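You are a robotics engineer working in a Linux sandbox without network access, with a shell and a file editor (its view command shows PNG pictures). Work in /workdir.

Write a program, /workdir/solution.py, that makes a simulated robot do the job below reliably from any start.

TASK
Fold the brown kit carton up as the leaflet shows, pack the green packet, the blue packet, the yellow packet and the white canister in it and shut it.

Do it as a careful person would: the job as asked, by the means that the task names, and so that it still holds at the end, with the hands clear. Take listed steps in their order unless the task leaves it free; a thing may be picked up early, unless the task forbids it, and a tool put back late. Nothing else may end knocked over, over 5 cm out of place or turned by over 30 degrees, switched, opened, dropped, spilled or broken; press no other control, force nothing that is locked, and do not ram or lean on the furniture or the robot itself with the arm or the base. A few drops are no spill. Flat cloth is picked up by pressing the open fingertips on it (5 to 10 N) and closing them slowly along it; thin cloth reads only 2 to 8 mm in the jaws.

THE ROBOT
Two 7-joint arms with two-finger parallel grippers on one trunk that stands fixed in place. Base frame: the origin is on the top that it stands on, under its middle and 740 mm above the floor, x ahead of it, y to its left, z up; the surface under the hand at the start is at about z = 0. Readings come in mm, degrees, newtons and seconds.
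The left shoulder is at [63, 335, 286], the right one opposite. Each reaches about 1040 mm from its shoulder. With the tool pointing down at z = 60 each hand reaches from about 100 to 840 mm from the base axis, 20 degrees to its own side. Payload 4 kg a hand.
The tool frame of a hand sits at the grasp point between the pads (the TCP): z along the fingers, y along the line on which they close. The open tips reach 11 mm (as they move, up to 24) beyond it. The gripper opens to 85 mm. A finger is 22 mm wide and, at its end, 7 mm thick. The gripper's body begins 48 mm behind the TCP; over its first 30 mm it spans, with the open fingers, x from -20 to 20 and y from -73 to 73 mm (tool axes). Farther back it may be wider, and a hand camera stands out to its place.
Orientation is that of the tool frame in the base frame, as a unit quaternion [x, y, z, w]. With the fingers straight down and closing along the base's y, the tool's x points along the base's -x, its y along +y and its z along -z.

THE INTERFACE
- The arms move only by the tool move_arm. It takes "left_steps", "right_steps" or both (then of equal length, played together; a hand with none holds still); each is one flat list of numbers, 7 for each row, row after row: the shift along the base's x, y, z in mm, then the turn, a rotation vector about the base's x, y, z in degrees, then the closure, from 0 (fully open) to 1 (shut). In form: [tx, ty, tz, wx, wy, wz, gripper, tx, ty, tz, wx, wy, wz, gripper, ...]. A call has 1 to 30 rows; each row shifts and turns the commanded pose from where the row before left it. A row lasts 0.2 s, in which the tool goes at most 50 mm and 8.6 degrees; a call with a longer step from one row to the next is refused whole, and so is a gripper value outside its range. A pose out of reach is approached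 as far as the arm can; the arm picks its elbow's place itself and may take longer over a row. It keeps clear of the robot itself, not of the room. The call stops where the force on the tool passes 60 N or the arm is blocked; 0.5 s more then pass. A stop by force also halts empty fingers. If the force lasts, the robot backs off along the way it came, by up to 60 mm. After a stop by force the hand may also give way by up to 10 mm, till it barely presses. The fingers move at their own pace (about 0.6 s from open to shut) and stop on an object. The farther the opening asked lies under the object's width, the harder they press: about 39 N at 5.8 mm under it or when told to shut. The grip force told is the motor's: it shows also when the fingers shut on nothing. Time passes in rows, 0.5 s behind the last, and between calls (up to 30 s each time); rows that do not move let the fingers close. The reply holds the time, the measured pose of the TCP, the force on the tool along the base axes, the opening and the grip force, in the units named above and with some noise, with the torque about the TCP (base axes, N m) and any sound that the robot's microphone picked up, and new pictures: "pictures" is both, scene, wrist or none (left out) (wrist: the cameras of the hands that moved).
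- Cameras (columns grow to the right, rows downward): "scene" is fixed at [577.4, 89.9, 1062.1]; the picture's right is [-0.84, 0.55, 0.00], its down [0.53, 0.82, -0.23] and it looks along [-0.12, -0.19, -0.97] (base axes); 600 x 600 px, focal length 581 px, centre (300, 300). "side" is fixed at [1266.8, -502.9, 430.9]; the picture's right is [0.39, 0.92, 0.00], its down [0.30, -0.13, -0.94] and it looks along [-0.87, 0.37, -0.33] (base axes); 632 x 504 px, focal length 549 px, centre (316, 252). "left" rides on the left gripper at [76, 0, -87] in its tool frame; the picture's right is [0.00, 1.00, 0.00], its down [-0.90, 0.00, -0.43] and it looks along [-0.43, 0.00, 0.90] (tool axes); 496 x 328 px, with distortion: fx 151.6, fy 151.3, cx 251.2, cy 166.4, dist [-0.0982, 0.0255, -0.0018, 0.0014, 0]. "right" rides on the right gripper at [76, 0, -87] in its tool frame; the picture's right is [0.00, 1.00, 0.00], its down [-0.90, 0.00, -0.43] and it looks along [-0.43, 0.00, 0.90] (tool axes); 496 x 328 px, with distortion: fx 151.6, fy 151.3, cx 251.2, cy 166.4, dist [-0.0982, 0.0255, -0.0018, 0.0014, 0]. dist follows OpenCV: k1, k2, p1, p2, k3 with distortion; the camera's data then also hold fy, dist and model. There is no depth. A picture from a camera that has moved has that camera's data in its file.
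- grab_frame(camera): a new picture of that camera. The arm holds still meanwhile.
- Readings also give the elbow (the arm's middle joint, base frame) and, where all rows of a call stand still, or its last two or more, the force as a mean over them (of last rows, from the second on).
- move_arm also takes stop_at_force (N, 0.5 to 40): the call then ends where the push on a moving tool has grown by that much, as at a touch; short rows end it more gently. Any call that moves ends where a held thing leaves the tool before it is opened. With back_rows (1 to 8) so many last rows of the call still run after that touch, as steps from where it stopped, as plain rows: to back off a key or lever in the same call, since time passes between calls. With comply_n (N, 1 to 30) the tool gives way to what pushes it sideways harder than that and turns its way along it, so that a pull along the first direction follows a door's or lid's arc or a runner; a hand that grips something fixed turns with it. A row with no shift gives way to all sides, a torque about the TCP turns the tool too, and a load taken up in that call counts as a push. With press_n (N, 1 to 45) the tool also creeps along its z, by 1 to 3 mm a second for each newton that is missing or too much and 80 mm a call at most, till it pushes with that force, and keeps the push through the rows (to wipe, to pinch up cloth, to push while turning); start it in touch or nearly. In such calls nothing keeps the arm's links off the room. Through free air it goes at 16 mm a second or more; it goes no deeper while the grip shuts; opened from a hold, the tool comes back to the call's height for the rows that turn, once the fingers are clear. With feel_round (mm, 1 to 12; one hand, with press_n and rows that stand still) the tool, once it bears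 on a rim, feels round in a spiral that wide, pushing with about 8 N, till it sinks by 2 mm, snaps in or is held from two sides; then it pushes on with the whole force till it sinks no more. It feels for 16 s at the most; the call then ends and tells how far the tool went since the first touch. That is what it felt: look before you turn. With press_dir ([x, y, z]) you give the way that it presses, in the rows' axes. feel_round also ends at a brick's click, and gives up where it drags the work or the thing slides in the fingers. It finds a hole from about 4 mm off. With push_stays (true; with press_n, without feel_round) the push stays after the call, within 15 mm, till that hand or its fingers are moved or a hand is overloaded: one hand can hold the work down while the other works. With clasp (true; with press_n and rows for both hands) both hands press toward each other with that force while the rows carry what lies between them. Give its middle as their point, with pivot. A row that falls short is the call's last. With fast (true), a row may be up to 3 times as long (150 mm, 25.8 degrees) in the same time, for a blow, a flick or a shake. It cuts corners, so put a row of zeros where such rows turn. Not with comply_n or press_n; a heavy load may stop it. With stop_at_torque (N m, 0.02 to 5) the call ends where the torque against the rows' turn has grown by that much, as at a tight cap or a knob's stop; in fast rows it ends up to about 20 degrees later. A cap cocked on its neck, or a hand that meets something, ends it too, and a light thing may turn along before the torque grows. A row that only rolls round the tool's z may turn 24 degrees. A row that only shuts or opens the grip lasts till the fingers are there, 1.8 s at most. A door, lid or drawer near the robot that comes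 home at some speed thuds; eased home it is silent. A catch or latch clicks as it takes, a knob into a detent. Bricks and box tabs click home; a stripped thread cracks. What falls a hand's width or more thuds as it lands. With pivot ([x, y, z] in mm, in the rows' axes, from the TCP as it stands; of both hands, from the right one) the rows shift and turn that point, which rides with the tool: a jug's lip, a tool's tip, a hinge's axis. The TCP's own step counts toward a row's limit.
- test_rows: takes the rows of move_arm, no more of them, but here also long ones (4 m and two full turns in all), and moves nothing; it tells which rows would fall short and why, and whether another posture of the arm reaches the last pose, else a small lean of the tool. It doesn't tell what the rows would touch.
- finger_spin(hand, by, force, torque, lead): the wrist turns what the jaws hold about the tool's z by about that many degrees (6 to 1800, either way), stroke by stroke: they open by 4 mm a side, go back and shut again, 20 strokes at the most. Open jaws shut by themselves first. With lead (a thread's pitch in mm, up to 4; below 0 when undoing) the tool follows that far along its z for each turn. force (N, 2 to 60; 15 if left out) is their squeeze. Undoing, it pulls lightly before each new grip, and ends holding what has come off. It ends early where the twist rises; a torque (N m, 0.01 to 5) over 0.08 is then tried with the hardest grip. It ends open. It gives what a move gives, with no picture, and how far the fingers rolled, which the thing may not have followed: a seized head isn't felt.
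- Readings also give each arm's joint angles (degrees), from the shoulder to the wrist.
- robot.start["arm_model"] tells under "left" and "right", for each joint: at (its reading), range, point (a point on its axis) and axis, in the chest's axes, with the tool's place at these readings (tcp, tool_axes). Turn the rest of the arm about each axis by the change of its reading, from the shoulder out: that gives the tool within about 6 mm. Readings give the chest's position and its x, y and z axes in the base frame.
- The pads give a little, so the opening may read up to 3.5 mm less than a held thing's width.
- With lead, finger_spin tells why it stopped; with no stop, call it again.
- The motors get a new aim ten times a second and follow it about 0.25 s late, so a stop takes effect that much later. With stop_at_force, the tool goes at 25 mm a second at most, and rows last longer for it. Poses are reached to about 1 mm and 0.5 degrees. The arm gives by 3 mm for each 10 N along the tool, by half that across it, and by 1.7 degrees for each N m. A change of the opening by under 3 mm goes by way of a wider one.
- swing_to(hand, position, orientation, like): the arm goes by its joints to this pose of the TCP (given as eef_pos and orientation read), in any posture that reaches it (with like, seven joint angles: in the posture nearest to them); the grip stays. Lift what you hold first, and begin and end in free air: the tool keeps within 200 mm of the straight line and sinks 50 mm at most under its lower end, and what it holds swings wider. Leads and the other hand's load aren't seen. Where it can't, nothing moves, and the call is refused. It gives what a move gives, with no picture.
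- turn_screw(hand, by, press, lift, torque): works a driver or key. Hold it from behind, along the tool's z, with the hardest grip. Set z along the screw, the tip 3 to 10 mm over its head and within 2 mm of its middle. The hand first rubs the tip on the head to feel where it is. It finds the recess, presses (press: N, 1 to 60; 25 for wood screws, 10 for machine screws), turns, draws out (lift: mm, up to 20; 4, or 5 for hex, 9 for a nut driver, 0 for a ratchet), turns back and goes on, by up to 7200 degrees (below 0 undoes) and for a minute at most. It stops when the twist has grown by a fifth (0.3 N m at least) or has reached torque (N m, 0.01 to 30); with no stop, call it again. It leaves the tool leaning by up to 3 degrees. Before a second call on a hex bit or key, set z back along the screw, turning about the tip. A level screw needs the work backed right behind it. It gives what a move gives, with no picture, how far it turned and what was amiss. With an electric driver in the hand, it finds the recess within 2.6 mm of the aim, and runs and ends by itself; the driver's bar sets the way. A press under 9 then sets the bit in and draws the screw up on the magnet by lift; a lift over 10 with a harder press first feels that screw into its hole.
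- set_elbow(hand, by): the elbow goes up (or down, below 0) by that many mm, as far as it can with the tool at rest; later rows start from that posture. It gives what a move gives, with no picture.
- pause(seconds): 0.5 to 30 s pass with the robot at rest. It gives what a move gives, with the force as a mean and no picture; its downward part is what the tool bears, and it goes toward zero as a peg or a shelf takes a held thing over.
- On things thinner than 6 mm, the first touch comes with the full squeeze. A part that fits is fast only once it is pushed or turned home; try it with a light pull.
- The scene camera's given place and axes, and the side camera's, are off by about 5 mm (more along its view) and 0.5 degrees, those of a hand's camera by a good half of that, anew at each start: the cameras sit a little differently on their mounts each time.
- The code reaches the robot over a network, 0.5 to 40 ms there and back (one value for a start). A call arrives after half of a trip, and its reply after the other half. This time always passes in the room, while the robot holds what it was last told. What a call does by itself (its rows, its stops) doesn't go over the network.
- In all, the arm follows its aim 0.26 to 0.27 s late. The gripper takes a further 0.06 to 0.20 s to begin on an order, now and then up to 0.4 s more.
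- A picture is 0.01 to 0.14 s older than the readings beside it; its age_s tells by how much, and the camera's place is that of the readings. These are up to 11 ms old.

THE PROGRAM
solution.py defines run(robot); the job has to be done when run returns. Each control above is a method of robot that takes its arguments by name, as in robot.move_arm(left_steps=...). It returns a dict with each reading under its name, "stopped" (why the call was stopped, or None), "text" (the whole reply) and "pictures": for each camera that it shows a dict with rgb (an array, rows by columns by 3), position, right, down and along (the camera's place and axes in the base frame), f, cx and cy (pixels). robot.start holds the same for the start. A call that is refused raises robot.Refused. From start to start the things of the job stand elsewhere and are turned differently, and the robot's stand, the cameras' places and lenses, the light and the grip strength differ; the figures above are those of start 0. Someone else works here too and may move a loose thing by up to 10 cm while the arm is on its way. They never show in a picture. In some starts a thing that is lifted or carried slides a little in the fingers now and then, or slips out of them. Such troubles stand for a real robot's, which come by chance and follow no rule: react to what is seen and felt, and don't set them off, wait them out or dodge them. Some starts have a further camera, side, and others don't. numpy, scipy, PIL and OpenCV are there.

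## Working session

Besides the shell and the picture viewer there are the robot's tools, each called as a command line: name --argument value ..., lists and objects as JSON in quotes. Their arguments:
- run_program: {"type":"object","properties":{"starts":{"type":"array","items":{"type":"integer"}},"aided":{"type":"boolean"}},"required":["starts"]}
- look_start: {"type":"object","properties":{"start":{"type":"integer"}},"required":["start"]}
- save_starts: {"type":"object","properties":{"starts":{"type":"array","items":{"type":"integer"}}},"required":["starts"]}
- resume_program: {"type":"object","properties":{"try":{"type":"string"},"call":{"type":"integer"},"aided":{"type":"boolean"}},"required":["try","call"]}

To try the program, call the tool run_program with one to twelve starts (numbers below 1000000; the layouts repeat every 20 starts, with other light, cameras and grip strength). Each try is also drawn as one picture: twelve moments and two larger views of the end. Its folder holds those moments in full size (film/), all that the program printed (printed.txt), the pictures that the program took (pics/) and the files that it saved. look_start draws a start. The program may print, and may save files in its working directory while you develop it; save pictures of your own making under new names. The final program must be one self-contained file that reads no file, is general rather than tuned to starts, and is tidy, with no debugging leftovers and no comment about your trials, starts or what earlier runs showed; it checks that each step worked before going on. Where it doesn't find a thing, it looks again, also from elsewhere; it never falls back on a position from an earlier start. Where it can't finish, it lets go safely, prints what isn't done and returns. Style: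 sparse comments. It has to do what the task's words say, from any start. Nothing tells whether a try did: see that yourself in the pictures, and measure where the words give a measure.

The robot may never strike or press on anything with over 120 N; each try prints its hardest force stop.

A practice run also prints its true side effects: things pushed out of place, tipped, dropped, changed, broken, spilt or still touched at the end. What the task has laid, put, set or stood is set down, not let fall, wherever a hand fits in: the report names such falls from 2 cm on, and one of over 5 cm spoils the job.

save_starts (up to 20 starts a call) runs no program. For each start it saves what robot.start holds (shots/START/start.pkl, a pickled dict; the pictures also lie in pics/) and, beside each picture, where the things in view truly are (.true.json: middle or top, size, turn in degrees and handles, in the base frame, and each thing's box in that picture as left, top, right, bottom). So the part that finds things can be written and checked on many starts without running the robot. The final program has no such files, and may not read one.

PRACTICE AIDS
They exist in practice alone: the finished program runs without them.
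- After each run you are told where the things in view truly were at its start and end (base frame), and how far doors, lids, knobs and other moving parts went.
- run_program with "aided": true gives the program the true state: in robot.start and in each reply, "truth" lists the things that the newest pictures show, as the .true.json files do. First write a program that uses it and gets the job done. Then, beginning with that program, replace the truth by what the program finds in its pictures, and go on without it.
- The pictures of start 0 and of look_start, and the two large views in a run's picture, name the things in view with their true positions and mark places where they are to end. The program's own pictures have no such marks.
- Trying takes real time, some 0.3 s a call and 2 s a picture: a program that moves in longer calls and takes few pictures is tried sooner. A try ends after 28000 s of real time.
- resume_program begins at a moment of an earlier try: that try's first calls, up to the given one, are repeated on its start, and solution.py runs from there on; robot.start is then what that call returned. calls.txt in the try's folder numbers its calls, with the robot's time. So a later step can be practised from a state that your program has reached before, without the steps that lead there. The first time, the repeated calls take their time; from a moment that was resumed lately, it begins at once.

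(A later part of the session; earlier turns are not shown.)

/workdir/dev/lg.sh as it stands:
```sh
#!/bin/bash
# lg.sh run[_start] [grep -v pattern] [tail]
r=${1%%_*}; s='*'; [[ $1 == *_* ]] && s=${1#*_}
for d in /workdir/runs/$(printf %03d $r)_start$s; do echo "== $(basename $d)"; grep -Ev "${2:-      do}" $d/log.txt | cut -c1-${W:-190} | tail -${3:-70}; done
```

```bash
cd /workdir; W=200 dev/lg.sh 51_0 'xxxx' 400 | sed -n '/STEP 9/,$p' | awk '/STEP 9/,/STEP 10/{print;next} /STEP 1[3-8]/{p=1} p' | grep -v "    things" | cut -c1-200
```

```text
STEP 9 call 316 t=559 real=615 creasing the wings ('wing', 1) 5 76
  station [ 410. -140.  -90.] {'li': 23, 'pi': 27, 'w+': 28, 'w-': 28, 'ba': 28, 'fl': 28}
  ! 320 move_arm ["stopped in row 2 (left hand): the force on the tool changed by as much as was asked; the commanded pose now lies on the row's line, as far along as the tool got"]
  probe [490.  95.] True
  329 588s look a0.94 [427. -65.  28.] err [ 0.5 -1.5  0.2]
      do 330 r [68.5  0.  27.8] F [ 1. -0.  0.] w39.8 q3 2>2 q6 45
  339 606s look a0.99 [ 412. -140.  -90.] err [ 0.4  0.6 -0.1]
  344 614s look a0.93 [ 411. -141.  -90.] err [ 0.8  0.2 -0. ]
      do 345 r [-202.9  -31.3    6.2] F [ 5. -5. 30.] w0.0 q3 2>-6 q6 24
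  351 623s look a0.90 [ 409. -140.  -90.] err [ 0.8 -1.5 -0.4]
  engage right left Press F [-4. -6. 30.]
      do 352 l [-202.8  147.6   40.2] F [-0. -0. -0.] w0.0 q3 -0>-0 q6 53 oF [ 6. -4. 30.]
      do 353 l [-202.9  138.8    1.3] F [ 1. 11.  0.] w0.0 q3 -0>-0 q6 45 oF [ 6. -4. 30.]
      do 354 l [-203.7  137.8    2.1] F [ 1. 14.  1.] w0.0 q3 -0>0 q6 44 oF [ 6. -5. 30.]
      do 355 l [-203.6  131.9   22.2] F [ 0. 10.  2.] w0.0 q3 -0>0 q6 46 oF [ 6. -6. 30.]
      do 356 l [-203.2  145.1   18.1] F [-0.  0. -0.] w0.0 q3 -0>-0 q6 50 oF [ 6. -5. 31.]
  359 631s look a0.86 [ 412. -140.  -90.] err [0.6 1.5 0.4] w+=11/11
      do 360 l [-203.1   74.5   17.5] F [0. 2. 2.] w0.0 q3 -0>-1 q6 45 oF [ 6. -6. 30.]
      do 362 l [-203.8  112.6  106.4] F [ 0.  0. -1.] w0.0 q3 -0>-4 q6 87 oF [ 5. -6. 31.]
  371 657s look a0.98 [ 412. -140.  -90.] err [0.6 1.5 0.1] w+=88/86
STEP 10 call 371 t=657 real=718 creasing the wings ('wing', -1) 5 76
STEP 13 call 453 t=796 real=884 raising the back wall
  457 802s look a0.98 [ 418. -145.  -90.] err [0.6 1.4 0.2]
      do 458 r [67.8  0.2 28.5] F [-1. -0. -0.] w40.3 q3 1>0 q6 28
  465 812s look a0.98 [ 419. -145.  -90.] err [0.7 1.6 0.2] e-+=89/87
  engage right left WallJaws F [ 0. -0.  0.]
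      do 466 l [-82.3  -0.9 164.7] F [-1.  0. -0.] w0.0 q3 0>2 q6 42 oF [2. 1. 1.]
      do 467 l [-281.5   -0.8  195.9] F [-0.  1.  0.] w0.0 q3 0>7 q6 54 oF [0. 0. 0.]
  475 832s look a0.97 [ 418. -145.  -90.] err [0.6 1.4 0.3] ba=29/29
STEP 14 call 475 t=832 real=923 packing the green packet green packet
  479 832s look a0.97 [ 418. -145.  -90.] err [0.5 1.4 0.2]
  carry green packet [ 626.5 -251.7  -57.1] [ 447.3 -114.4  -89.8]
  485 843s look a0.99 [ 418. -145.  -90.] err [1.  1.2 0.3]
  ! 491 move_arm ["stopped in row 2 (right hand): the force on the tool changed by as much as was asked; the commanded pose now lies on the row's line, as far along as the tool got"]
  495 860s look a0.93 [ 418. -145.  -90.] err [0.9 1.3 0.4]
STEP 15 call 496 t=864 real=956 packing the blue packet blue packet
  500 864s look a0.97 [ 418. -145.  -90.] err [0.6 1.4 0.3]
  carry blue packet [ 535.  -260.2   31.7] [ 389.3 -114.8  -89.7]
  506 870s look a0.97 [ 418. -145.  -90.] err [0.9 1.2 0.2]
  ! 512 move_arm ["stopped in row 2 (right hand): the force on the tool changed by as much as was asked; the commanded pose now lies on the row's line, as far along as the tool got"]
  516 886s look a0.96 [ 417. -145.  -90.] err [0.8 0.4 0.1] w+=85/86
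STEP 16 call 517 t=890 real=983 packing the yellow packet yellow packet
  521 890s look a0.98 [ 418. -145.  -90.] err [0.6 1.2 0.2]
  carry yellow packet [136.9   7.6 -48. ] [200. -50. -48.]
  528 900s look a0.99 [ 418. -145.  -90.] err [0.9 1.2 0.2]
  ! 534 move_arm ["stopped in row 2 (right hand): the force on the tool changed by as much as was asked; the commanded pose now lies on the row's line, as far along as the tool got"]
  542 924s look a0.98 [ 418. -145.  -90.] err [0.6 1.3 0.2]
  carry yellow packet [199.1 -52.2 -48. ] [ 447.3 -171.5  -89.8]
  549 933s look a0.98 [ 418. -145.  -90.] err [0.6 1.4 0.3]
  ! 555 move_arm ["stopped in row 2 (left hand): the force on the tool changed by as much as was asked; the commanded pose now lies on the row's line, as far along as the tool got"]
  559 950s look a0.92 [ 419. -144.  -90.] err [0.2 1.7 0.3]
STEP 17 call 561 t=956 real=1044 packing the white canister white canister
  565 956s look a0.98 [ 418. -145.  -90.] err [0.7 1.4 0.2]
  carry white canister [192.5 128.4   0. ] [ 389.5 -171.8  -89.8]
  572 965s look a0.97 [ 418. -145.  -90.] err [1.1 1.1 0.1]
PRINT Setback: the jaws did not get the white canister alone
  583 980s look a0.97 [ 418. -145.  -90.] err [0.7 1.4 0.2] e-+=92/88
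  carry white canister [157.7 216.4   0. ] [ 389.5 -171.8  -89.8]
  590 990s look a0.97 [ 418. -145.  -90.] err [0.9 1.4 0.2]
  ! 596 move_arm ["stopped in row 2 (right hand): the force on the tool changed by as much as was asked; the commanded pose now lies on the row's line, as far along as the tool got"]
  600 1008s look a0.91 [ 418. -145.  -90.] err [0.8 0.7 0.1] e-+=89/88
STEP 18 call 601 t=1012 real=1092 shutting the lid
  605 1016s look a0.97 [ 418. -145.  -90.] err [1.3 1.3 0.3]
      do 606 r [69.1 81.  55. ] F [ 1. -0.  8.] w0.0 q3 -0>0 q6 84 ba=28.7 li=-0.4 fl=46.2 w+=86.2 w-=86.9 [-1. -1.  2.]
  614 1026s look a0.98 [ 418. -145.  -90.] err [1.3 1.1 0.2]
  engage right left Tuck F [0. 1. 9.]
      do 615 l [-81.9 -19.6 165. ] F [-1. -0. -0.] w0.0 q3 -0>2 q6 40 oF [0. 1. 9.] ba=84.7 li=7.4 fl=46.1 w+=86.2 w-=86.9 [-0. -2.  2.]
      do 618 l [-17.2 -19.1  77.9] F [ 0. -1.  1.] w0.0 q3 -0>-2 q6 28 oF [-0.  2.  7.] ba=90.5 li=63.5 fl=45.9 w+=86.9 w-=86.9 [-0. -2.  2.]
      do 621 r [40.6 44.2 95.9] F [ 0. -0.  2.] w70.1 q3 -0>1 q6 72 oF [-1. -0.  0.] ba=90.5 li=64.8 fl=53.2 w+=86.9 w-=86.9 [ 1. -2.  2.]
      do 624 l [-84.9  43.8  33.9] F [ 0. -0.  0.] w0.0 q3 -0>15 q6 45 oF [ 0. -1.  0.] ba=90.5 li=64.7 fl=53.2 w+=86.9 w-=86.9 [ 1. -2.  2.]
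      do 627 r [33.4 44.8 88.4] F [ 1. -0.  1.] w70.1 q3 -0>1 q6 71 oF [-2. -0.  0.] ba=89.4 li=65.7 fl=70.2 w+=86.9 w-=86.9 [-0. -2.  2.]
      do 630 r [28.5 45.3 83. ] F [3. 1. 2.] w70.1 q3 -0>3 q6 68 oF [-3.  0. -0.] ba=88.5 li=68.3 fl=84.4 w+=87.0 w-=86.9 [ 1. -2.  2.]
      do 633 r [23.6 45.1 77.4] F [ 3. -1.  1.] w70.1 q3 -0>4 q6 67 oF [-3. -1. -0.] ba=87.4 li=71.5 fl=94.8 w+=87.0 w-=86.9 [ 1. -2.  2.]
      do 636 r [20.9 45.2 75.1] F [ 4. -0.  1.] w70.1 q3 -0>4 q6 66 oF [-3. -0.  0.] ba=87.2 li=72.3 fl=100.4 w+=87.0 w-=86.9 [ 1. -2.  2.]
      do 639 r [21.2 45.  71.5] F [3. 0. 1.] w70.1 q3 -0>6 q6 65 oF [-3.  0.  0.] ba=87.1 li=74.7 fl=101.2 w+=87.1 w-=86.9 [ 1. -2.  2.]
      do 642 r [21.7 44.9 69.4] F [ 3. -0.  2.] w70.1 q3 -0>5 q6 65 oF [-4.  0.  1.] ba=87.0 li=75.7 fl=101.6 w+=87.2 w-=86.9 [ 1. -2.  2.]
      do 645 r [22.1 45.  68.1] F [ 3. -1.  2.] w70.7 q3 -0>5 q6 65 oF [-3. -0.  0.] ba=86.5 li=76.3 fl=100.4 w+=87.1 w-=86.9 [ 1. -2.  2.]
      do 648 r [23.9 45.2 67.5] F [ 2. -1.  3.] w70.7 q3 -0>4 q6 66 oF [-2.  1. -1.] ba=87.6 li=76.6 fl=97.7 w+=87.2 w-=86.9 [ 1. -2.  2.]
      do 651 r [29.9 46.3 58.8] F [-0. -1. 10.] w86.4 q3 -0>1 q6 66 oF [-0.  0. -1.] ba=90.3 li=84.9 fl=41.9 w+=87.5 w-=87.5 [ 3. -2.  2.]
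      do 655 r [ 31.6  45.5 114.6] F [-0. -1.  0.] w84.9 q3 -0>1 q6 73 oF [-0.  1.  0.] ba=83.0 li=64.2 fl=51.0 w+=86.7 w-=87.0 [ 4. -2.  2.]
      do 658 l [-97.5  44.4 109. ] F [ 0. -1.  0.] w0.0 q3 -0>17 q6 54 oF [0. 1. 0.] ba=83.0 li=64.1 fl=51.6 w+=86.7 w-=87.0 [ 4. -2.  2.]
  667 1079s look a0.95 [ 424. -162.  -96.] err [ 0.6  1.4 -0.5] ba=50/83 li=50/64 fl=52/52 w+=90/87 w-=91/87
PRINT Setback: the crease keeps only 50 degrees
  671 1088s look a0.98 [ 424. -162.  -96.] err [ 1.3  1.4 -0.4] ba=49/50 li=51/50
      do 672 r [68.8 81.3 54.9] F [ 1. -1.  9.] w0.1 q3 0>0 q6 82 ba=50.1 li=49.9 fl=52.3 w+=86.3 w-=87.0 [-1. -1.  2.]
  679 1097s look a0.98 [ 424. -162.  -97.] err [ 1.   1.5 -0.5] w-=88/87
  engage right left Tuck F [-0. -1.  8.]
      do 680 l [-80.8 -18.  164.7] F [-1. -0.  0.] w0.0 q3 -2>-1 q6 45 oF [ 0.  1. 10.] ba=53.2 li=50.8 fl=52.3 w+=86.3 w-=87.0 [-1. -1.  2.]
      do 683 l [-16.8 -18.1  77.5] F [-1. -1.  1.] w0.0 q3 -2>-4 q6 34 oF [-1. -0. -0.] ba=63.3 li=57.6 fl=52.3 w+=85.9 w-=86.8 [65.  0.  2.]
      do 686 r [39.7 45.1 97.5] F [-0. -0.  3.] w70.5 q3 0>1 q6 70 oF [ 0.  1. -0.] ba=11.0 li=82.8 fl=56.8 w+=68.0 w-=86.8 [110.   5.   3.]
      do 689 l [-90.9  47.6  35.1] F [-10.  -1.   3.] w0.0 q3 -2>10 q6 47 oF [ 9.  1. -0.] ba=8.5 li=88.2 fl=55.0 w+=69.3 w-=86.8 [109.   5.   2.]
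      do 692 r [32.5 45.7 87.9] F [ 1. -0.  1.] w70.2 q3 0>1 q6 69 oF [-0. -0.  1.] ba=6.1 li=77.7 fl=73.6 w+=67.1 w-=86.7 [109.   5.   2.]
      do 695 r [26.8 45.3 81.9] F [1. 1. 2.] w70.4 q3 0>4 q6 66 oF [-0. -1.  0.] ba=3.5 li=79.6 fl=73.0 w+=67.0 w-=86.7 [109.   5.   2.]
      do 698 r [23.5 45.3 76.5] F [ 1. -0.  3.] w70.4 q3 0>5 q6 65 oF [-1.  0.  1.] ba=0.0 li=82.5 fl=69.6 w+=66.0 w-=86.7 [109.   5.   2.]
      do 701 r [21.  45.7 75.9] F [1. 1. 5.] w70.4 q3 0>5 q6 64 oF [-1. -0.  0.] ba=-0.0 li=81.8 fl=71.2 w+=63.8 w-=86.7 [109.   5.   2.]
      do 704 r [21.2 45.8 72. ] F [ 1. -0.  4.] w70.4 q3 0>6 q6 63 oF [ 0. -1.  1.] ba=-0.0 li=81.6 fl=71.4 w+=62.1 w-=86.7 [109.   5.   2.]
      do 707 r [21.6 46.3 71.1] F [0. 0. 6.] w71.0 q3 0>6 q6 63 oF [-0. -0.  1.] ba=-0.1 li=81.7 fl=71.3 w+=60.0 w-=86.7 [109.   5.   2.]
      do 710 r [22.5 46.6 70.7] F [ 1. -1.  8.] w71.0 q3 0>5 q6 64 oF [ 0. -0.  1.] ba=-0.1 li=81.4 fl=72.1 w+=55.6 w-=86.7 [109.   5.   2.]
      do 713 r [24.1 47.1 70.7] F [ 0.  0. 10.] w71.7 q3 0>5 q6 64 oF [ 0. -0.  2.] ba=-0.1 li=81.1 fl=72.6 w+=53.5 w-=86.7 [109.   5.   2.]
      do 716 r [24.3 53.5 71.3] F [-3.  4. 33.] w85.2 q3 0>3 q6 63 oF [2. 1. 2.] ba=-0.4 li=77.3 fl=70.2 w+=52.2 w-=86.7 [109.   5.   8.]
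      do 720 r [ 33.3  44.5 107.9] F [  1.   3. -12.] w84.0 q3 0>0 q6 73 oF [-1. -3. 12.] ba=15.3 li=53.3 fl=57.2 w+=69.3 w-=86.7 [108.   2.   2.]
      do 723 l [-98.9  45.4 108.8] F [-1.  0. -0.] w0.0 q3 -2>14 q6 58 oF [-0.  0.  0.] ba=15.3 li=47.8 fl=57.2 w+=69.3 w-=86.7 [108.   2.   2.]
  732 1149s look a0.53 [ 405. -205.  -80.] err [-65.7   2.4  -0.1] to=90/82 in=90/97 ba=57/15 li=41/48 fl=88/57 w+=77/69
PRINT Setback: the crease keeps only 41 degrees
PRINT Setback: the carton is not as expected
PRINT Setback: the carton is not as expected
PRINT FAILED 18 shutting the lid [] GiveUp('the carton is not as expected')
```

View /workdir/runs/051_start0/film.png

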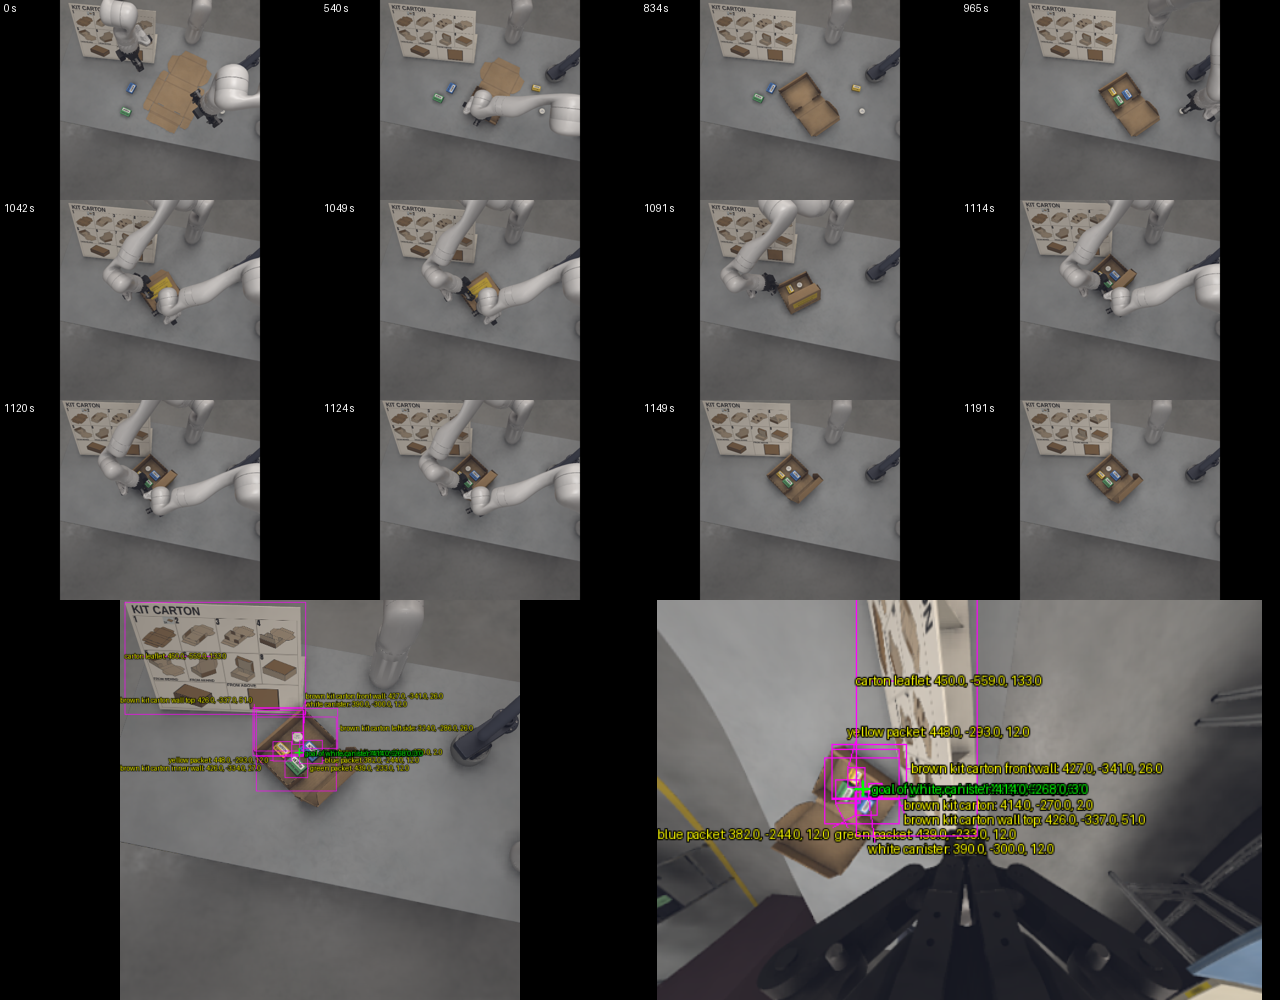

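```bash
cd /workdir; for s in 10 18; do W=200 dev/lg.sh 51_$s 'xxxx' 500 | sed -n '/STEP 18/,$p' | head -22 | cut -c1-190; done; W=200 dev/lg.sh 51_3 'xxxx' 60 | head -40
```

```text
STEP 18 call 619 t=1081 real=1179 shutting the lid
  625 1091s look a0.83 [529. -18.  74.] err [1.  0.6 0.1] fl=30/18 e--=86/87
      do 626 l [68.8 80.  55.5] F [ 0.  2. 10.] w0.2 q3 -48>-40 q6 35 ba=13.0 li=19.4 fl=17.6 w+=86.7 w-=85.7 [-1. -1.  2.]
  634 1100s look a0.76 [529. -18.  74.] err [1.2 0.7 0.1]
  engage left right Tuck F [-1.  1. 10.]
      do 635 r [-81.3 -17.8 164.5] F [-1. -0. -0.] w0.0 q3 -2>-0 q6 44 oF [ 1.  2. 11.] ba=52.8 li=50.9 fl=17.7 w+=86.6 w-=85.7 [-1. -2.  2.]
      do 638 r [-25.  -39.1 101.8] F [-20. -12.  35.] w0.0 q3 -2>2 q6 32 oF [ 5.  8. 14.] ba=56.2 li=62.7 fl=17.7 w+=86.6 w-=82.3 [ 45. -19.   1.]
PRINT Setback: the wings do not go in
  650 1125s look a0.99 [562.  22.  99.] err [ 2.2 -1.2 -0.3] ba=26/26 li=31/30 fl=16/18 w-=-639/80
  654 1141s look a0.99 [562.  21.  99.] err [ 1.  -0.8 -0.3] w+=87/87 e--=83/87
      do 655 l [68.7 80.2 56.6] F [ 0.  2. 12.] w0.2 q3 -25>-16 q6 34 ba=26.5 li=30.3 fl=17.7 w+=86.6 w-=80.2 [-1.  1.  2.]
  662 1148s look a0.94 [561.  21.  99.] err [ 0.7 -0.4 -0.1] ba=29/26 li=28/30
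  engage left right Tuck F [-2.  1. 12.]
      do 663 r [-81.1 -17.5 165.5] F [1. 1. 0.] w0.0 q3 0>1 q6 66 oF [ 1.  1. 12.] ba=54.0 li=49.8 fl=17.7 w+=86.6 w-=80.2 [-1.  0.  2.]
      do 666 r [-31.2 -34.9 104.1] F [-19.  -9.  32.] w0.0 q3 0>2 q6 54 oF [ 6.  8. 15.] ba=60.2 li=60.3 fl=17.7 w+=86.6 w-=79.2 [ 34. -15.   1.]
PRINT Setback: the wings do not go in
  679 1174s look a0.49 [607.  28. 124.] err [-52.   -2.   -0.6] ba=48/21 li=9/27 fl=235/18 w-=-635/79 e--=77/87
  station [515. -20.  75.] {'li': 22, 'fl': 28, 'w+': 26, 'w-': 28, 'pi': 26, 'ba': 27}
  686 1187s look a0.46 [611.  23. 125.] err [-58.7  -2.2  -0.1] ba=55/21 fl=232/18 w+=83/87 w-=-640/79
      do 687 l [68.4  0.8 31.9] F [0. 1. 0.] w39.9 q3 1>4 q6 40 ba=20.6 li=26.6 fl=17.7 w+=86.6 w-=79.1 [59.  2.  2.]
PRINT Setback: the jaws did not get the front wall
  station [515. -20.  75.] {'li': 22, 'fl': 28, 'w+': 26, 'w-': 28, 'pi': 26, 'ba': 27}
STEP 18 call 576 t=985 real=1073 shutting the lid
  580 990s look a0.98 [ 416. -186.  -90.] err [ 1.4 -0.9 -0.4]
      do 581 r [68.9 82.1 55.4] F [-0. -0.  9.] w0.0 q3 1>1 q6 83 ba=28.6 li=-0.4 fl=46.2 w+=87.4 w-=85.6 [-1.  1.  2.]
  589 999s look a0.99 [ 416. -186.  -91.] err [ 1.2 -1.2 -0.5]
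  engage right left Tuck F [1. 0. 8.]
      do 590 l [-80.6 -18.  166. ] F [-1.  1. -0.] w0.0 q3 -2>4 q6 41 oF [2. 1. 9.] ba=85.4 li=7.5 fl=46.2 w+=87.4 w-=85.6 [-0.  0.  2.]
      do 593 l [-16.9 -17.9  78.6] F [-1.  0.  2.] w0.0 q3 -2>1 q6 31 oF [2. 1. 8.] ba=90.5 li=63.6 fl=45.9 w+=87.4 w-=86.9 [-0.  0.  2.]
      do 596 r [41.2 45.2 96.9] F [ 0. -1.  1.] w71.0 q3 1>2 q6 70 oF [-0. -0.  0.] ba=90.4 li=64.3 fl=52.9 w+=87.4 w-=86.9 [-0. -1.  2.]
      do 599 l [-85.5  45.8  33.3] F [-1.  0. -0.] w0.0 q3 -2>16 q6 49 oF [ 0. -0.  1.] ba=90.4 li=64.2 fl=52.9 w+=87.4 w-=86.9 [-0. -1.  2.]
      do 602 r [32.8 44.7 89.2] F [2. 1. 1.] w71.1 q3 1>2 q6 70 oF [-1. -0.  0.] ba=88.6 li=65.8 fl=70.1 w+=87.4 w-=86.9 [-1. -2.  2.]
      do 605 r [26.8 44.7 83.8] F [2. 1. 1.] w71.1 q3 1>4 q6 67 oF [-2.  0.  0.] ba=88.0 li=67.6 fl=86.0 w+=87.4 w-=86.9 [-0. -1.  2.]
      do 608 r [24.  44.9 76.5] F [4. 0. 1.] w71.1 q3 1>5 q6 66 oF [-4. -0. -1.] ba=87.3 li=71.3 fl=93.7 w+=87.4 w-=86.9 [-0. -1.  2.]
      do 611 r [20.5 45.2 75.5] F [ 3. -0.  2.] w71.6 q3 1>5 q6 66 oF [-4.  0.  1.] ba=86.9 li=71.9 fl=99.7 w+=87.4 w-=86.9 [-0. -1.  2.]
      do 614 r [20.8 45.7 71.7] F [ 2. -0.  2.] w71.2 q3 1>6 q6 65 oF [-3.  0.  0.] ba=86.7 li=74.1 fl=100.3 w+=87.4 w-=86.9 [-0. -1.  2.]
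      do 617 r [21.6 46.1 69. ] F [3. 0. 1.] w71.2 q3 1>6 q6 64 oF [-2.  0.  0.] ba=86.6 li=75.5 fl=100.1 w+=87.4 w-=86.9 [ 1. -1.  2.]
      do 620 r [20.3 45.7 67.4] F [2. 0. 2.] w64.4 q3 1>6 q6 64 oF [-2. -0.  2.] ba=87.3 li=76.0 fl=100.1 w+=87.4 w-=86.9 [ 1. -1.  1.]
      do 623 r [24.7 45.6 67. ] F [-0.  0.  2.] w71.6 q3 1>5 q6 65 oF [ 0. -1. -0.] ba=89.0 li=75.9 fl=96.5 w+=87.4 w-=86.9 [ 1. -1.  2.]
      do 626 r [29.9 45.7 57.8] F [-0. -2. 10.] w86.3 q3 1>2 q6 64 oF [0. 1. 0.] ba=90.5 li=85.3 fl=37.8 w+=87.6 w-=87.6 [ 1. -1.  2.]
      do 630 r [ 30.6  45.1 114.2] F [ 0.  0. -0.] w85.0 q3 1>2 q6 72 oF [-0.  0.  0.] ba=83.0 li=64.3 fl=51.3 w+=87.4 w-=86.8 [ 3. -1.  2.]
      do 633 l [-98.4  46.4 108.5] F [1. 1. 0.] w0.0 q3 -2>18 q6 58 oF [-0. -0.  0.] ba=83.0 li=64.2 fl=51.8 w+=87.4 w-=86.8 [ 3. -1.  2.]
  642 1054s look a0.94 [ 420. -200.  -96.] err [ 0.4 -0.3  0.1] ba=50/83 li=51/64 fl=100/53 e-+=86/89 w-=89/87
PRINT Setback: the crease keeps only 51 degrees
== 051_start3
  ! 72 move_arm ["stopped in row 2 (right hand): the force on the tool changed by as much as was asked; the commanded pose now lies on the row's line, as far along as the tool got"]
  probe [ 380. -580.] True
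  carry white canister [ 307.7 -168.7    0. ] [ 350. -550.    0.]
  81 182s look a0.94 [ 258. -337.  331.] err [-0.5  0.8 -0.5]
    things g:1/2 b:1/-2 y:1/1 w:1/0
  ! 87 move_arm ["stopped in row 1 (right hand): the force on the tool changed by as much as was asked; the commanded pose now lies on the row's line, as far along as the tool got"]
  94 202s look a0.98 [ 258. -337.  331.] err [-0.7  1.2 -0.5]
    things g:1/2 b:1/-2 y:0/1 w:1/0
  100 209s look a0.95 [ 258. -337.  331.] err [-0.4  1.3 -0.5]
      do 101 l [-10.6  -1.1   2.4] F [-1.  1.  6.] w0.1 q3 -2>-2 q6 70
  109 224s look a0.98 [387. -35. 342.] err [-1.   1.6  0.3]
    things g:1/2 b:1/-2 y:0/1 w:1/0
  station [410.   20.  342.3] {'s-': 19, 'fr': 24, 'in': 23, 's+': 27, 'e++': 27, 'e-+': 23, 'e+-': 28, 'e--': 21}
  115 231s look a0.95 [387. -35. 342.] err [-0.9  1.5  0.2]
      do 116 l [-11.4  -1.    2.5] F [-5.  0. 13.] w0.1 q3 -1>-1 q6 37
  124 242s look a0.97 [407.   7. 344.] err [-1.2  2.   0.4]
    things g:1/2 b:1/-2 y:0/1 w:1/0
  129 251s look a0.95 [407.   6. 344.] err [-1.4  1.   0.3]
      do 130 r [ -5.7 -32.    5.9] F [-7. -9. 36.] w0.2 q3 -0>6 q6 29
  135 260s look a0.93 [407.   6. 344.] err [-1.2 -0.   0.4]
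  engage right left Press F [-8. -6. 36.]
      do 136 l [  0.3 163.6  40.4] F [-1. -1.  0.] w0.1 q3 2>2 q6 36 oF [-6. -7. 36.]
      do 137 l [ -0.  151.   -0.2] F [-1. 11.  5.] w0.1 q3 2>3 q6 30 oF [-6. -8. 35.]
      do 138 l [  0.  151.   -0.2] F [-3. 14.  5.] w0.1 q3 2>3 q6 30 oF [-6. -7. 36.]
      do 139 l [  0.2 145.5  23.3] F [-1. 13.  3.] w0.1 q3 2>3 q6 34 oF [-5. -8. 35.]
      do 140 l [ -0.  158.6  25.3] F [-0. -0.  0.] w0.1 q3 2>1 q6 33 oF [-5. -7. 36.]
  143 268s look a0.87 [406.   7. 344.] err [-2.1 -0.   0.4] s+=9/9
      do 145 l [-0.2 75.9 22.9] F [-0.  7.  7.] w0.1 q3 2>-2 q6 33 oF [-6. -7. 36.]
      do 147 l [ -1.  114.7 106.8] F [ 0. -0. -0.] w0.1 q3 2>-17 q6 43 oF [-5. -7. 36.]
  155 300s look a0.97 [408.   7. 344.] err [0.1 1.2 0.3] s+=73/84 e++=0/-5 e-+=0/-5
    things g:1/1 b:1/-2 y:0/1 w:1/0
PRINT Setback: the crease keeps only 73 degrees
  159 308s look a0.88 [408.   6. 344.] err [-0.1  0.1  0.3] s+=84/84
      do 160 r [  0.3 -30.6   6.2] F [-3. -8. 37.] w0.2 q3 -22>-2 q6 17
  165 317s look a0.93 [408.   6. 344.] err [-1.1 -0.1  0.2] s+=62/84
  engage right left Press F [-5. -7. 38.]
      do 167 l [ 0.5 75.6 23.1] F [-3.  6.  7.] w0.1 q3 1>-1 q6 34 oF [-4. -7. 38.]
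      do 169 l [ -0.5 117.6 105.3] F [-0. -0.  1.] w0.1 q3 1>-16 q6 44 oF [-4. -7. 39.]
  177 351s look a0.97 [408.   7. 344.] err [-0.8  1.   0.3] s+=72/84
```

```bash
cd /workdir; for s in 1 17; do grep -E "STEP|station|carry|PRINT|probe" runs/051_start$s/log.txt | sed -n '/STEP 9/,$p' | cut -c1-150 | head -30; done; grep -E "STEP|station|carry|PRINT|probe" runs/051_start10/log.txt | cut -c1-150 | sed -n '/STEP 9/,$p'; grep -h "swing off\|REFUSED\|noroute" runs/051_*/log.txt | cut -c1-200 | head; grep -h "  ! " runs/051_*/log.txt | grep -v "changed by as much" | sed 's/^ *! [0-9]*//' | cut -c1-110 | sort | uniq -c | sort -rn | head -20
```

```text
STEP 9 call 342 t=619 real=659 creasing the wings ('wing', 1) 5 76
  station [375.  60. 135.] {'w-': 27, 'ba': 20, 'w+': 24, 'li': 22, 'fl': 26, 'pi': 28}
  probe [597.7 -49.6] True
  probe [389.1 159. ] True
STEP 10 call 402 t=731 real=767 creasing the wings ('wing', -1) 5 76
STEP 11 call 432 t=783 real=827 creasing the flap flap 0 30
STEP 12 call 460 t=833 real=885 loosening the back wall
STEP 13 call 485 t=875 real=928 raising the back wall
STEP 14 call 507 t=915 real=975 packing the green packet green packet
  carry green packet [ 550.2 -299.9  -80. ] [385.5  16.7 133.5]
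STEP 15 call 530 t=952 real=1007 packing the blue packet blue packet
  carry blue packet [ 550.8 -399.5   85.6] [427.5  56.6 133.5]
STEP 16 call 552 t=986 real=1038 packing the yellow packet yellow packet
  carry yellow packet [168.3 114.9  28. ] [346.2  58.3 133.5]
STEP 17 call 601 t=1084 real=1112 packing the white canister white canister
PRINT CRASH 17 packing the white canister urn carton.moved(x[:3]).bent(dict(zip(loose, x[3:])))
STEP 9 call 324 t=583 real=619 creasing the wings ('wing', 1) 5 76
  station [ 305. -300. -105.] {'w+': 28, 'pi': 20, 'li': 26, 'w-': 28, 'fl': 20, 'ba': 27}
  probe [443.1 -93.7] True
  carry white canister [231.5 -64.7   0. ] [175. 150.   0.]
STEP 10 call 395 t=700 real=733 creasing the wings ('wing', -1) 5 76
STEP 11 call 423 t=749 real=791 creasing the flap flap 0 30
STEP 12 call 450 t=792 real=851 loosening the back wall
STEP 13 call 477 t=844 real=900 raising the back wall
STEP 14 call 500 t=879 real=941 packing the green packet green packet
PRINT CRASH 14 packing the green packet urn carton.moved(x[:3]).bent(dict(zip(loose, x[3:])))
STEP 9 call 334 t=618 real=684 creasing the wings ('wing', 1) 5 76
  station [515. -20.  75.] {'w-': 28, 'li': 22, 'w+': 26, 'pi': 26, 'ba': 27, 'fl': 28}
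  probe [607.8  17.3] True
  probe [ 531.5 -267.7] True
STEP 10 call 396 t=730 real=801 creasing the wings ('wing', -1) 5 76
STEP 11 call 427 t=781 real=868 creasing the flap flap 0 30
STEP 12 call 454 t=828 real=929 loosening the back wall
STEP 13 call 481 t=872 real=980 raising the back wall
STEP 14 call 506 t=913 real=1027 packing the green packet green packet
  carry green packet [184.7 212.2 -64.2] [493.2 -38.7  73.9]
PRINT Setback: the green packet slipped out
  carry green packet [228.7 175.5 -67.8] [493.  -38.5  73.9]
STEP 15 call 548 t=980 real=1088 packing the blue packet blue packet
  carry blue packet [295.6 233.8  32.6] [548.7 -54.3  73.9]
STEP 16 call 571 t=1012 real=1118 packing the yellow packet yellow packet
  carry yellow packet [ 165.8 -237.   -76. ] [509.   16.5  73.9]
STEP 17 call 595 t=1047 real=1146 packing the white canister white canister
  carry white canister [ 250.  -250.6    0. ] [565.1   0.2  73.8]
STEP 18 call 619 t=1081 real=1179 shutting the lid
PRINT Setback: the wings do not go in
PRINT Setback: the wings do not go in
  station [515. -20.  75.] {'li': 22, 'fl': 28, 'w+': 26, 'w-': 28, 'pi': 26, 'ba': 27}
PRINT Setback: the jaws did not get the front wall
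  station [515. -20.  75.] {'li': 22, 'fl': 28, 'w+': 26, 'w-': 28, 'pi': 26, 'ba': 27}
PRINT Setback: the jaws did not get the front wall
PRINT FAILED 18 shutting the lid [] GiveUp('the jaws did not get the front wall')
      5  move_arm ['heard: click, click']
      1  swing_to ['stopped (left hand): the held thing left the tool; the commanded pose is now the measured one']
      1  move_arm ['stopped in row 26 (right hand): the held thing left the tool; the commanded pose is now the measur
      1  move_arm ['stopped in row 26 (left hand): the held thing left the tool; the commanded pose is now the measure
      1  move_arm ['stopped in row 12 (right hand): the held thing left the tool; the commanded pose is now the measur
```

```bash
cd /workdir; W=200 dev/lg.sh 51_10 '    things' 500 | sed -n '/STEP 11/,/STEP 14/p' | cut -c1-170;  W=200 dev/lg.sh 51_0 '    things' 500 | sed -n '/STEP 11/,/STEP 13/p' | cut -c1-170; grep -n -B3 -A6 "slipped" runs/051_start10/log.txt | cut -c1-170
```

```text
STEP 11 call 427 t=781 real=868 creasing the flap flap 0 30
  431 790s look a0.96 [520. -22.  75.] err [ 1.6 -0.9 -0. ] e-+=84/87
      do 432 l [-136.1   -1.3    6. ] F [ 6.  8. 23.] w0.0 q3 -0>-3 q6 43
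  437 799s look a0.98 [522. -23.  75.] err [ 1.3 -1.3 -0.1]
  engage left right Press F [-6.  6. 24.]
      do 438 r [-315.3   -0.3   39.8] F [-1. -0. -1.] w0.0 q3 -2>-2 q6 31 oF [ 4.  6. 24.]
      do 439 r [-306.    -0.2   -0.2] F [-13.   1.   4.] w0.0 q3 -2>-3 q6 25 oF [ 5.  6. 22.]
      do 440 r [-302.4    0.2   18. ] F [-17.  -0.   0.] w0.0 q3 -2>-4 q6 28 oF [ 8.  6. 24.]
      do 441 r [-312.2    0.2   18.2] F [-0.  0. -0.] w0.0 q3 -2>-3 q6 27 oF [ 6.  5. 24.]
  444 806s look a0.95 [525. -22.  74.] err [ 1.5 -0.9  0.2] fl=3/1
      do 445 r [-266.2   -0.2   28. ] F [-3. -0.  0.] w0.0 q3 -2>24 q6 21 oF [12.  3. 24.]
      do 446 r [-279.4   -0.7  106.9] F [-0. -0. -0.] w0.0 q3 -2>20 q6 37 oF [ 6.  1. 22.]
  454 828s look a0.97 [528. -21.  73.] err [ 1.3 -0.8  0.4] fl=41/41
STEP 12 call 454 t=828 real=929 loosening the back wall
  459 837s look a0.96 [527. -20.  74.] err [1.6 0.4 0.6] e-+=89/87
      do 460 l [67.8  0.5 27.6] F [-0. -0.  0.] w40.0 q3 -0>-0 q6 51
  467 848s look a0.95 [527. -20.  73.] err [ 1.  -0.2  0.5]
  engage left right WallJaws F [-0. -0. -0.]
      do 468 r [-197.7  -94.3   11.9] F [ 0. -0.  1.] w25.4 q3 -1>4 q6 34 oF [-0. -1.  1.]
      do 469 r [-197.8  -88.2   12.1] F [1. 1. 1.] w2.8 q3 -1>4 q6 33 oF [-1. -0. -0.]
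      do 470 r [-154.7  -88.6   98.4] F [-2. -0. -0.] w2.8 q3 -1>-31 q6 75 oF [3. 0. 2.]
      do 471 r [-153.8  -99.8   98.2] F [-0.  0. -1.] w55.8 q3 -1>-30 q6 75 oF [-0. -0.  1.]
      do 472 r [-114.9  -99.4  136.6] F [-0. -0. -0.] w55.8 q3 -1>-30 q6 84 oF [ 0. -0.  0.]
  481 872s look a0.96 [529. -20.  74.] err [ 1.5 -0.6 -0.4] ba=8/9 e--=90/86
STEP 13 call 481 t=872 real=980 raising the back wall
  487 882s look a0.96 [528. -19.  74.] err [ 1.6  0.7 -0.2]
      do 488 l [67.9  0.5 27.5] F [-0. -1. -0.] w40.3 q3 -1>-1 q6 51
  495 892s look a0.98 [529. -19.  74.] err [ 1.6 -0.1  0.3]
  engage left right WallJaws F [ 1. -1. -0.]
      do 496 r [-81.4  -0.6 165.1] F [-2. -0. -0.] w0.2 q3 -1>-1 q6 43 oF [1. 1. 0.]
      do 497 r [-281.4   -0.6  195.5] F [ 1. -0. -0.] w0.2 q3 -1>-5 q6 57 oF [-1. -1. -0.]
  506 913s look a0.88 [529. -18.  74.] err [ 2.1  0.6 -0.1] ba=26/13 li=0/19 fl=29/18 w+=91/87 w-=-272/86
STEP 14 call 506 t=913 real=1027 packing the green packet green packet
STEP 11 call 400 t=708 real=780 creasing the flap flap 0 30
  404 717s look a0.96 [ 416. -141.  -90.] err [1.  0.2 0.1] e-+=89/87
      do 405 r [-135.3    0.3    6.1] F [ 6. -6. 32.] w0.0 q3 -1>10 q6 18
  410 727s look a0.99 [ 417. -141.  -90.] err [1.1 0.8 0.2]
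  engage right left Press F [-6. -4. 32.]
      do 411 l [-315.1   -0.1   39.5] F [ 1. -0.  0.] w0.0 q3 1>1 q6 32 oF [ 4. -6. 31.]
      do 412 l [-306.3   -0.5   -0.4] F [-14.  -0.   5.] w0.0 q3 1>1 q6 26 oF [ 4. -5. 31.]
      do 413 l [-304.5   -1.    17.4] F [-18.   1.   1.] w0.0 q3 1>2 q6 30 oF [ 6. -6. 31.]
      do 414 l [-312.1   -0.1   18.5] F [ 0.  0. -0.] w0.0 q3 1>0 q6 28 oF [ 5. -5. 32.]
  417 734s look a0.96 [ 417. -142.  -90.] err [0.6 0.1 0.4] e-+=86/87
      do 418 l [-263.8    1.4   37.4] F [-4. -2. 22.] w0.0 q3 1>-28 q6 18 oF [ 8. -5. 32.]
      do 419 l [-279.2   -0.7  107.1] F [0. 0. 1.] w0.0 q3 1>-22 q6 33 oF [ 9. -4. 32.]
  427 756s look a0.98 [ 418. -143.  -90.] err [0.2 1.2 0.4] fl=47/46
STEP 12 call 427 t=756 real=843 loosening the back wall
  431 762s look a0.97 [ 418. -144.  -90.] err [0.8 1.  0.4]
      do 432 r [68.3 -0.  28.1] F [-0. -0. -0.] w40.0 q3 -0>-0 q6 28
  439 773s look a0.98 [ 418. -144.  -90.] err [0.8 1.  0.4]
  engage right left WallJaws F [1. 1. 0.]
      do 440 l [-197.5   94.    12.1] F [ 0.  0. -0.] w24.9 q3 -0>-6 q6 32 oF [ 1. -0.  0.]
      do 441 l [-197.4   88.2   11.5] F [-0. -1. -0.] w2.7 q3 -0>-6 q6 31 oF [ 1.  1. -0.]
      do 442 l [-155.6   88.3   98.2] F [-3.  0. -1.] w3.5 q3 -0>29 q6 80 oF [3. 0. 2.]
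      do 443 l [-154.3   99.7   98.5] F [-1. -0. -0.] w55.1 q3 -0>28 q6 80 oF [-1.  0. -0.]
      do 444 l [-114.    99.2  137.6] F [-0. -0.  0.] w55.1 q3 -0>28 q6 91 oF [-0. -0.  0.]
  453 796s look a0.97 [ 419. -145.  -90.] err [0.6 1.5 0.3] ba=8/9
STEP 13 call 453 t=796 real=884 raising the back wall
204-  517 927s look a0.87 [529. -18.  74.] err [2.2 0.3 0. ]
205-    things g:1/0 b:2/0
206-  ! 521 move_arm ['stopped in row 12 (right hand): the held thing left the tool; the commanded pose is now the measured one']
207:PRINT Setback: the green packet slipped out
208-  529 948s look a0.87 [529. -18.  74.] err [ 2.3  0.4 -0.1]
209-    things g:2/2 b:1/1 y:1/2 w:1/0
210-  carry green packet [228.7 175.5 -67.8] [493.  -38.5  73.9]
211-  536 957s look a0.88 [529. -18.  74.] err [ 2.   0.4 -0. ] w+=87/87
212-    things g:1/2 b:1/0
213-  ! 542 move_arm ["stopped in row 2 (right hand): the force on the tool changed by as much as was asked; the commanded pose now lies on the row's line, as far along a
```

```bash
cd /workdir; cat dev/tv2.py dev/viz.py | head -50; ls runs/051_start3/pics | sed -n 1,200p | grep png | tr '\n' ' '; sed -n 150,156p runs/051_start3/calls.txt; cat runs/051_start3/pics/$(ls runs/051_start3/pics | grep json | head -1) | head -c 600
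```

```text
exec(open('dev/tv.py').read().split('ims=[];L')[0])
ims=[];lab=[]
for i,n in((4,'y'),(6,'y'),(7,'y'),(8,'y'),(19,'y'),(8,'w'),(15,'w')):
    n=[k for k in THINGS if k[0]==n][0]; s,T=layout(i)
    V=[View(Camera(k,p),p,body(s,k)) for k,p in s['pictures'].items()]
    for v in V: v.sort_out(None)
    c=find_carton(V,Carton((0,0,0))); lf=find_leaflet(V,c)
    for v in V:
        v.sort_out(lf); bl=np.where(v.hidden,np.nan,0).astype(np.float32); S=sightings(v,n,bl)
        for P,l in [(T[n]['centre'],'true')]+[((x,y,9),'%.1f %.0f %.0f'%(w,x,y)) for w,x,y,_ in S]:
            uv=v.project(vec(*P))
            if np.isfinite(sample(v.bright,uv[None])).all():
                im=s['pictures'][v.camera.name]['rgb'][...,::-1].copy(); m=im.copy(); m[v.hidden]=(255,0,0)
                if n in v.colours: m[v.colours[n]]=(0,0,255)
                ims.append(np.vstack([cv2.resize(cv2.getRectSubPix(k,(40,30),tuple(map(float,uv))),(120,90),interpolation=cv2.INTER_NEAREST) for k in(im,m)])); lab.append(f'{i}{v.camera.name[:2]} {l}')
mont(ims,'tmp/m.png',13,1,lab)
import numpy as np, cv2, pickle, json
A=np.array
def proj(p,P):
    P=np.asarray(P,float); d=P-A(p['position']); z=d@A(p['along']); zz=np.maximum(z,1e-6)
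    x=d@A(p['right'])/zz; y=d@A(p['down'])/zz
    ok=z>1
    if 'dist' in p:
        k1,k2,p1,p2,k3=p['dist']; r2=x*x+y*y; ok=ok&(r2<6); r2=np.minimum(r2,6); s=1+k1*r2+k2*r2*r2+k3*r2**3
        x,y=x*s+2*p1*x*y+p2*(r2+2*x*x), y*s+p1*(r2+2*y*y)+2*p2*x*y
    return np.stack([np.where(ok,p['f']*x+p['cx'],-1e4),np.where(ok,p.get('fy',p['f'])*y+p['cy'],-1e4)],-1)
def rect(p,o,ex,ey,xr,yr,s):
    X,Y=np.meshgrid(np.arange(xr[0],xr[1],1/s),np.arange(yr[1],yr[0],-1/s))
    uv=proj(p,A(o)+X[...,None]*A(ex)+Y[...,None]*A(ey)).astype(np.float32)
    return cv2.remap(np.ascontiguousarray(p['rgb'][...,::-1]),uv[...,0]-.5*0,uv[...,1],cv2.INTER_CUBIC)
def load(f):
    p=json.load(open(f.replace('.png','.json'))); p['rgb']=cv2.imread(f)[...,::-1]; return p
def grid(im,xr,yr,s,st=10):
    im=im.copy()
    for x in range(int(np.ceil(xr[0]/st)*st),xr[1],st):
        u=int((x-xr[0])*s)
        for y in range(int(np.ceil(yr[0]/st)*st),yr[1],st):
            v=int((yr[1]-y)*s); cv2.circle(im,(u,v),2 if x%50==0 and y%50==0 else 0,(255,0,0),-1)
        if x%(2*st)==0: cv2.putText(im,str(x),(u-10,12),0,.35,(0,255,255),1)
    for y in range(int(np.ceil(yr[0]/st)*st),yr[1],st):
        if y%(2*st)==0: cv2.putText(im,str(y),(0,int((yr[1]-y)*s)+4),0,.35,(0,255,255),1)
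    return im
000_left.png 000_right.png 000_scene.png 000_side.png 008_scene.png 009_right.png 010_left.png 011_side.png 013_left.png 017_left.png 021_right.png 025_right.png 031_left.png 035_left.png 041_right.png 044_right.png 070_scene.png 071_right.png 072_left.png 073_side.png 085_scene.png 086_right.png 087_left.png 088_side.png 100_scene.png 101_right.png 102_left.png 103_side.png 114_scene.png 115_right.png 116_left.png 117_side.png 120_scene.png 121_right.png 122_left.png 123_side.png 130_scene.png 131_right.png 132_left.png 133_side.png 136_scene.png 137_right.png 138_left.png 139_side.png 145_scene.png 146_right.png 147_left.png 148_side.png 152_right.png 153_scene.png 156_scene.png 157_right.png 158_left.png 159_side.png 165_left.png 166_right.png 167_scene.png 177_scene.png 178_right.png 179_left.png 180_side.png 183_right.png 184_scene.png 187_scene.png 188_right.png 189_left.png 190_side.png 200_scene.png 201_right.png 202_left.png 203_side.png 206_right.png 207_scene.png 210_scene.png 211_right.png 212_left.png 213_side.png 223_scene.png 224_right.png 225_left.png 226_side.png 229_right.png 230_scene.png 233_scene.png 234_right.png 235_left.png 236_side.png 246_scene.png 247_right.png 248_left.png 249_side.png 150 296.8 s swing_to
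151 299.6 s swing_to
152 299.6 s grab_frame
153 299.6 s grab_frame
154 299.6 s grab_frame
155 299.6 s grab_frame
156 304.9 s swing_to
{"position": [464.3, -55.9, 389.2], "right": [0.0005, 1.0, -0.0003], "down": [0.9027, -0.0004, 0.4301], "along": [0.4301, -0.0004, -0.9027], "f": 151.6, "cx": 251.2, "cy": 166.4, "fy": 151.3, "dist": [-0.0982, 0.0255, -0.0018, 0.0014, 0], "model": "radial", "age_s": 0.046}
```

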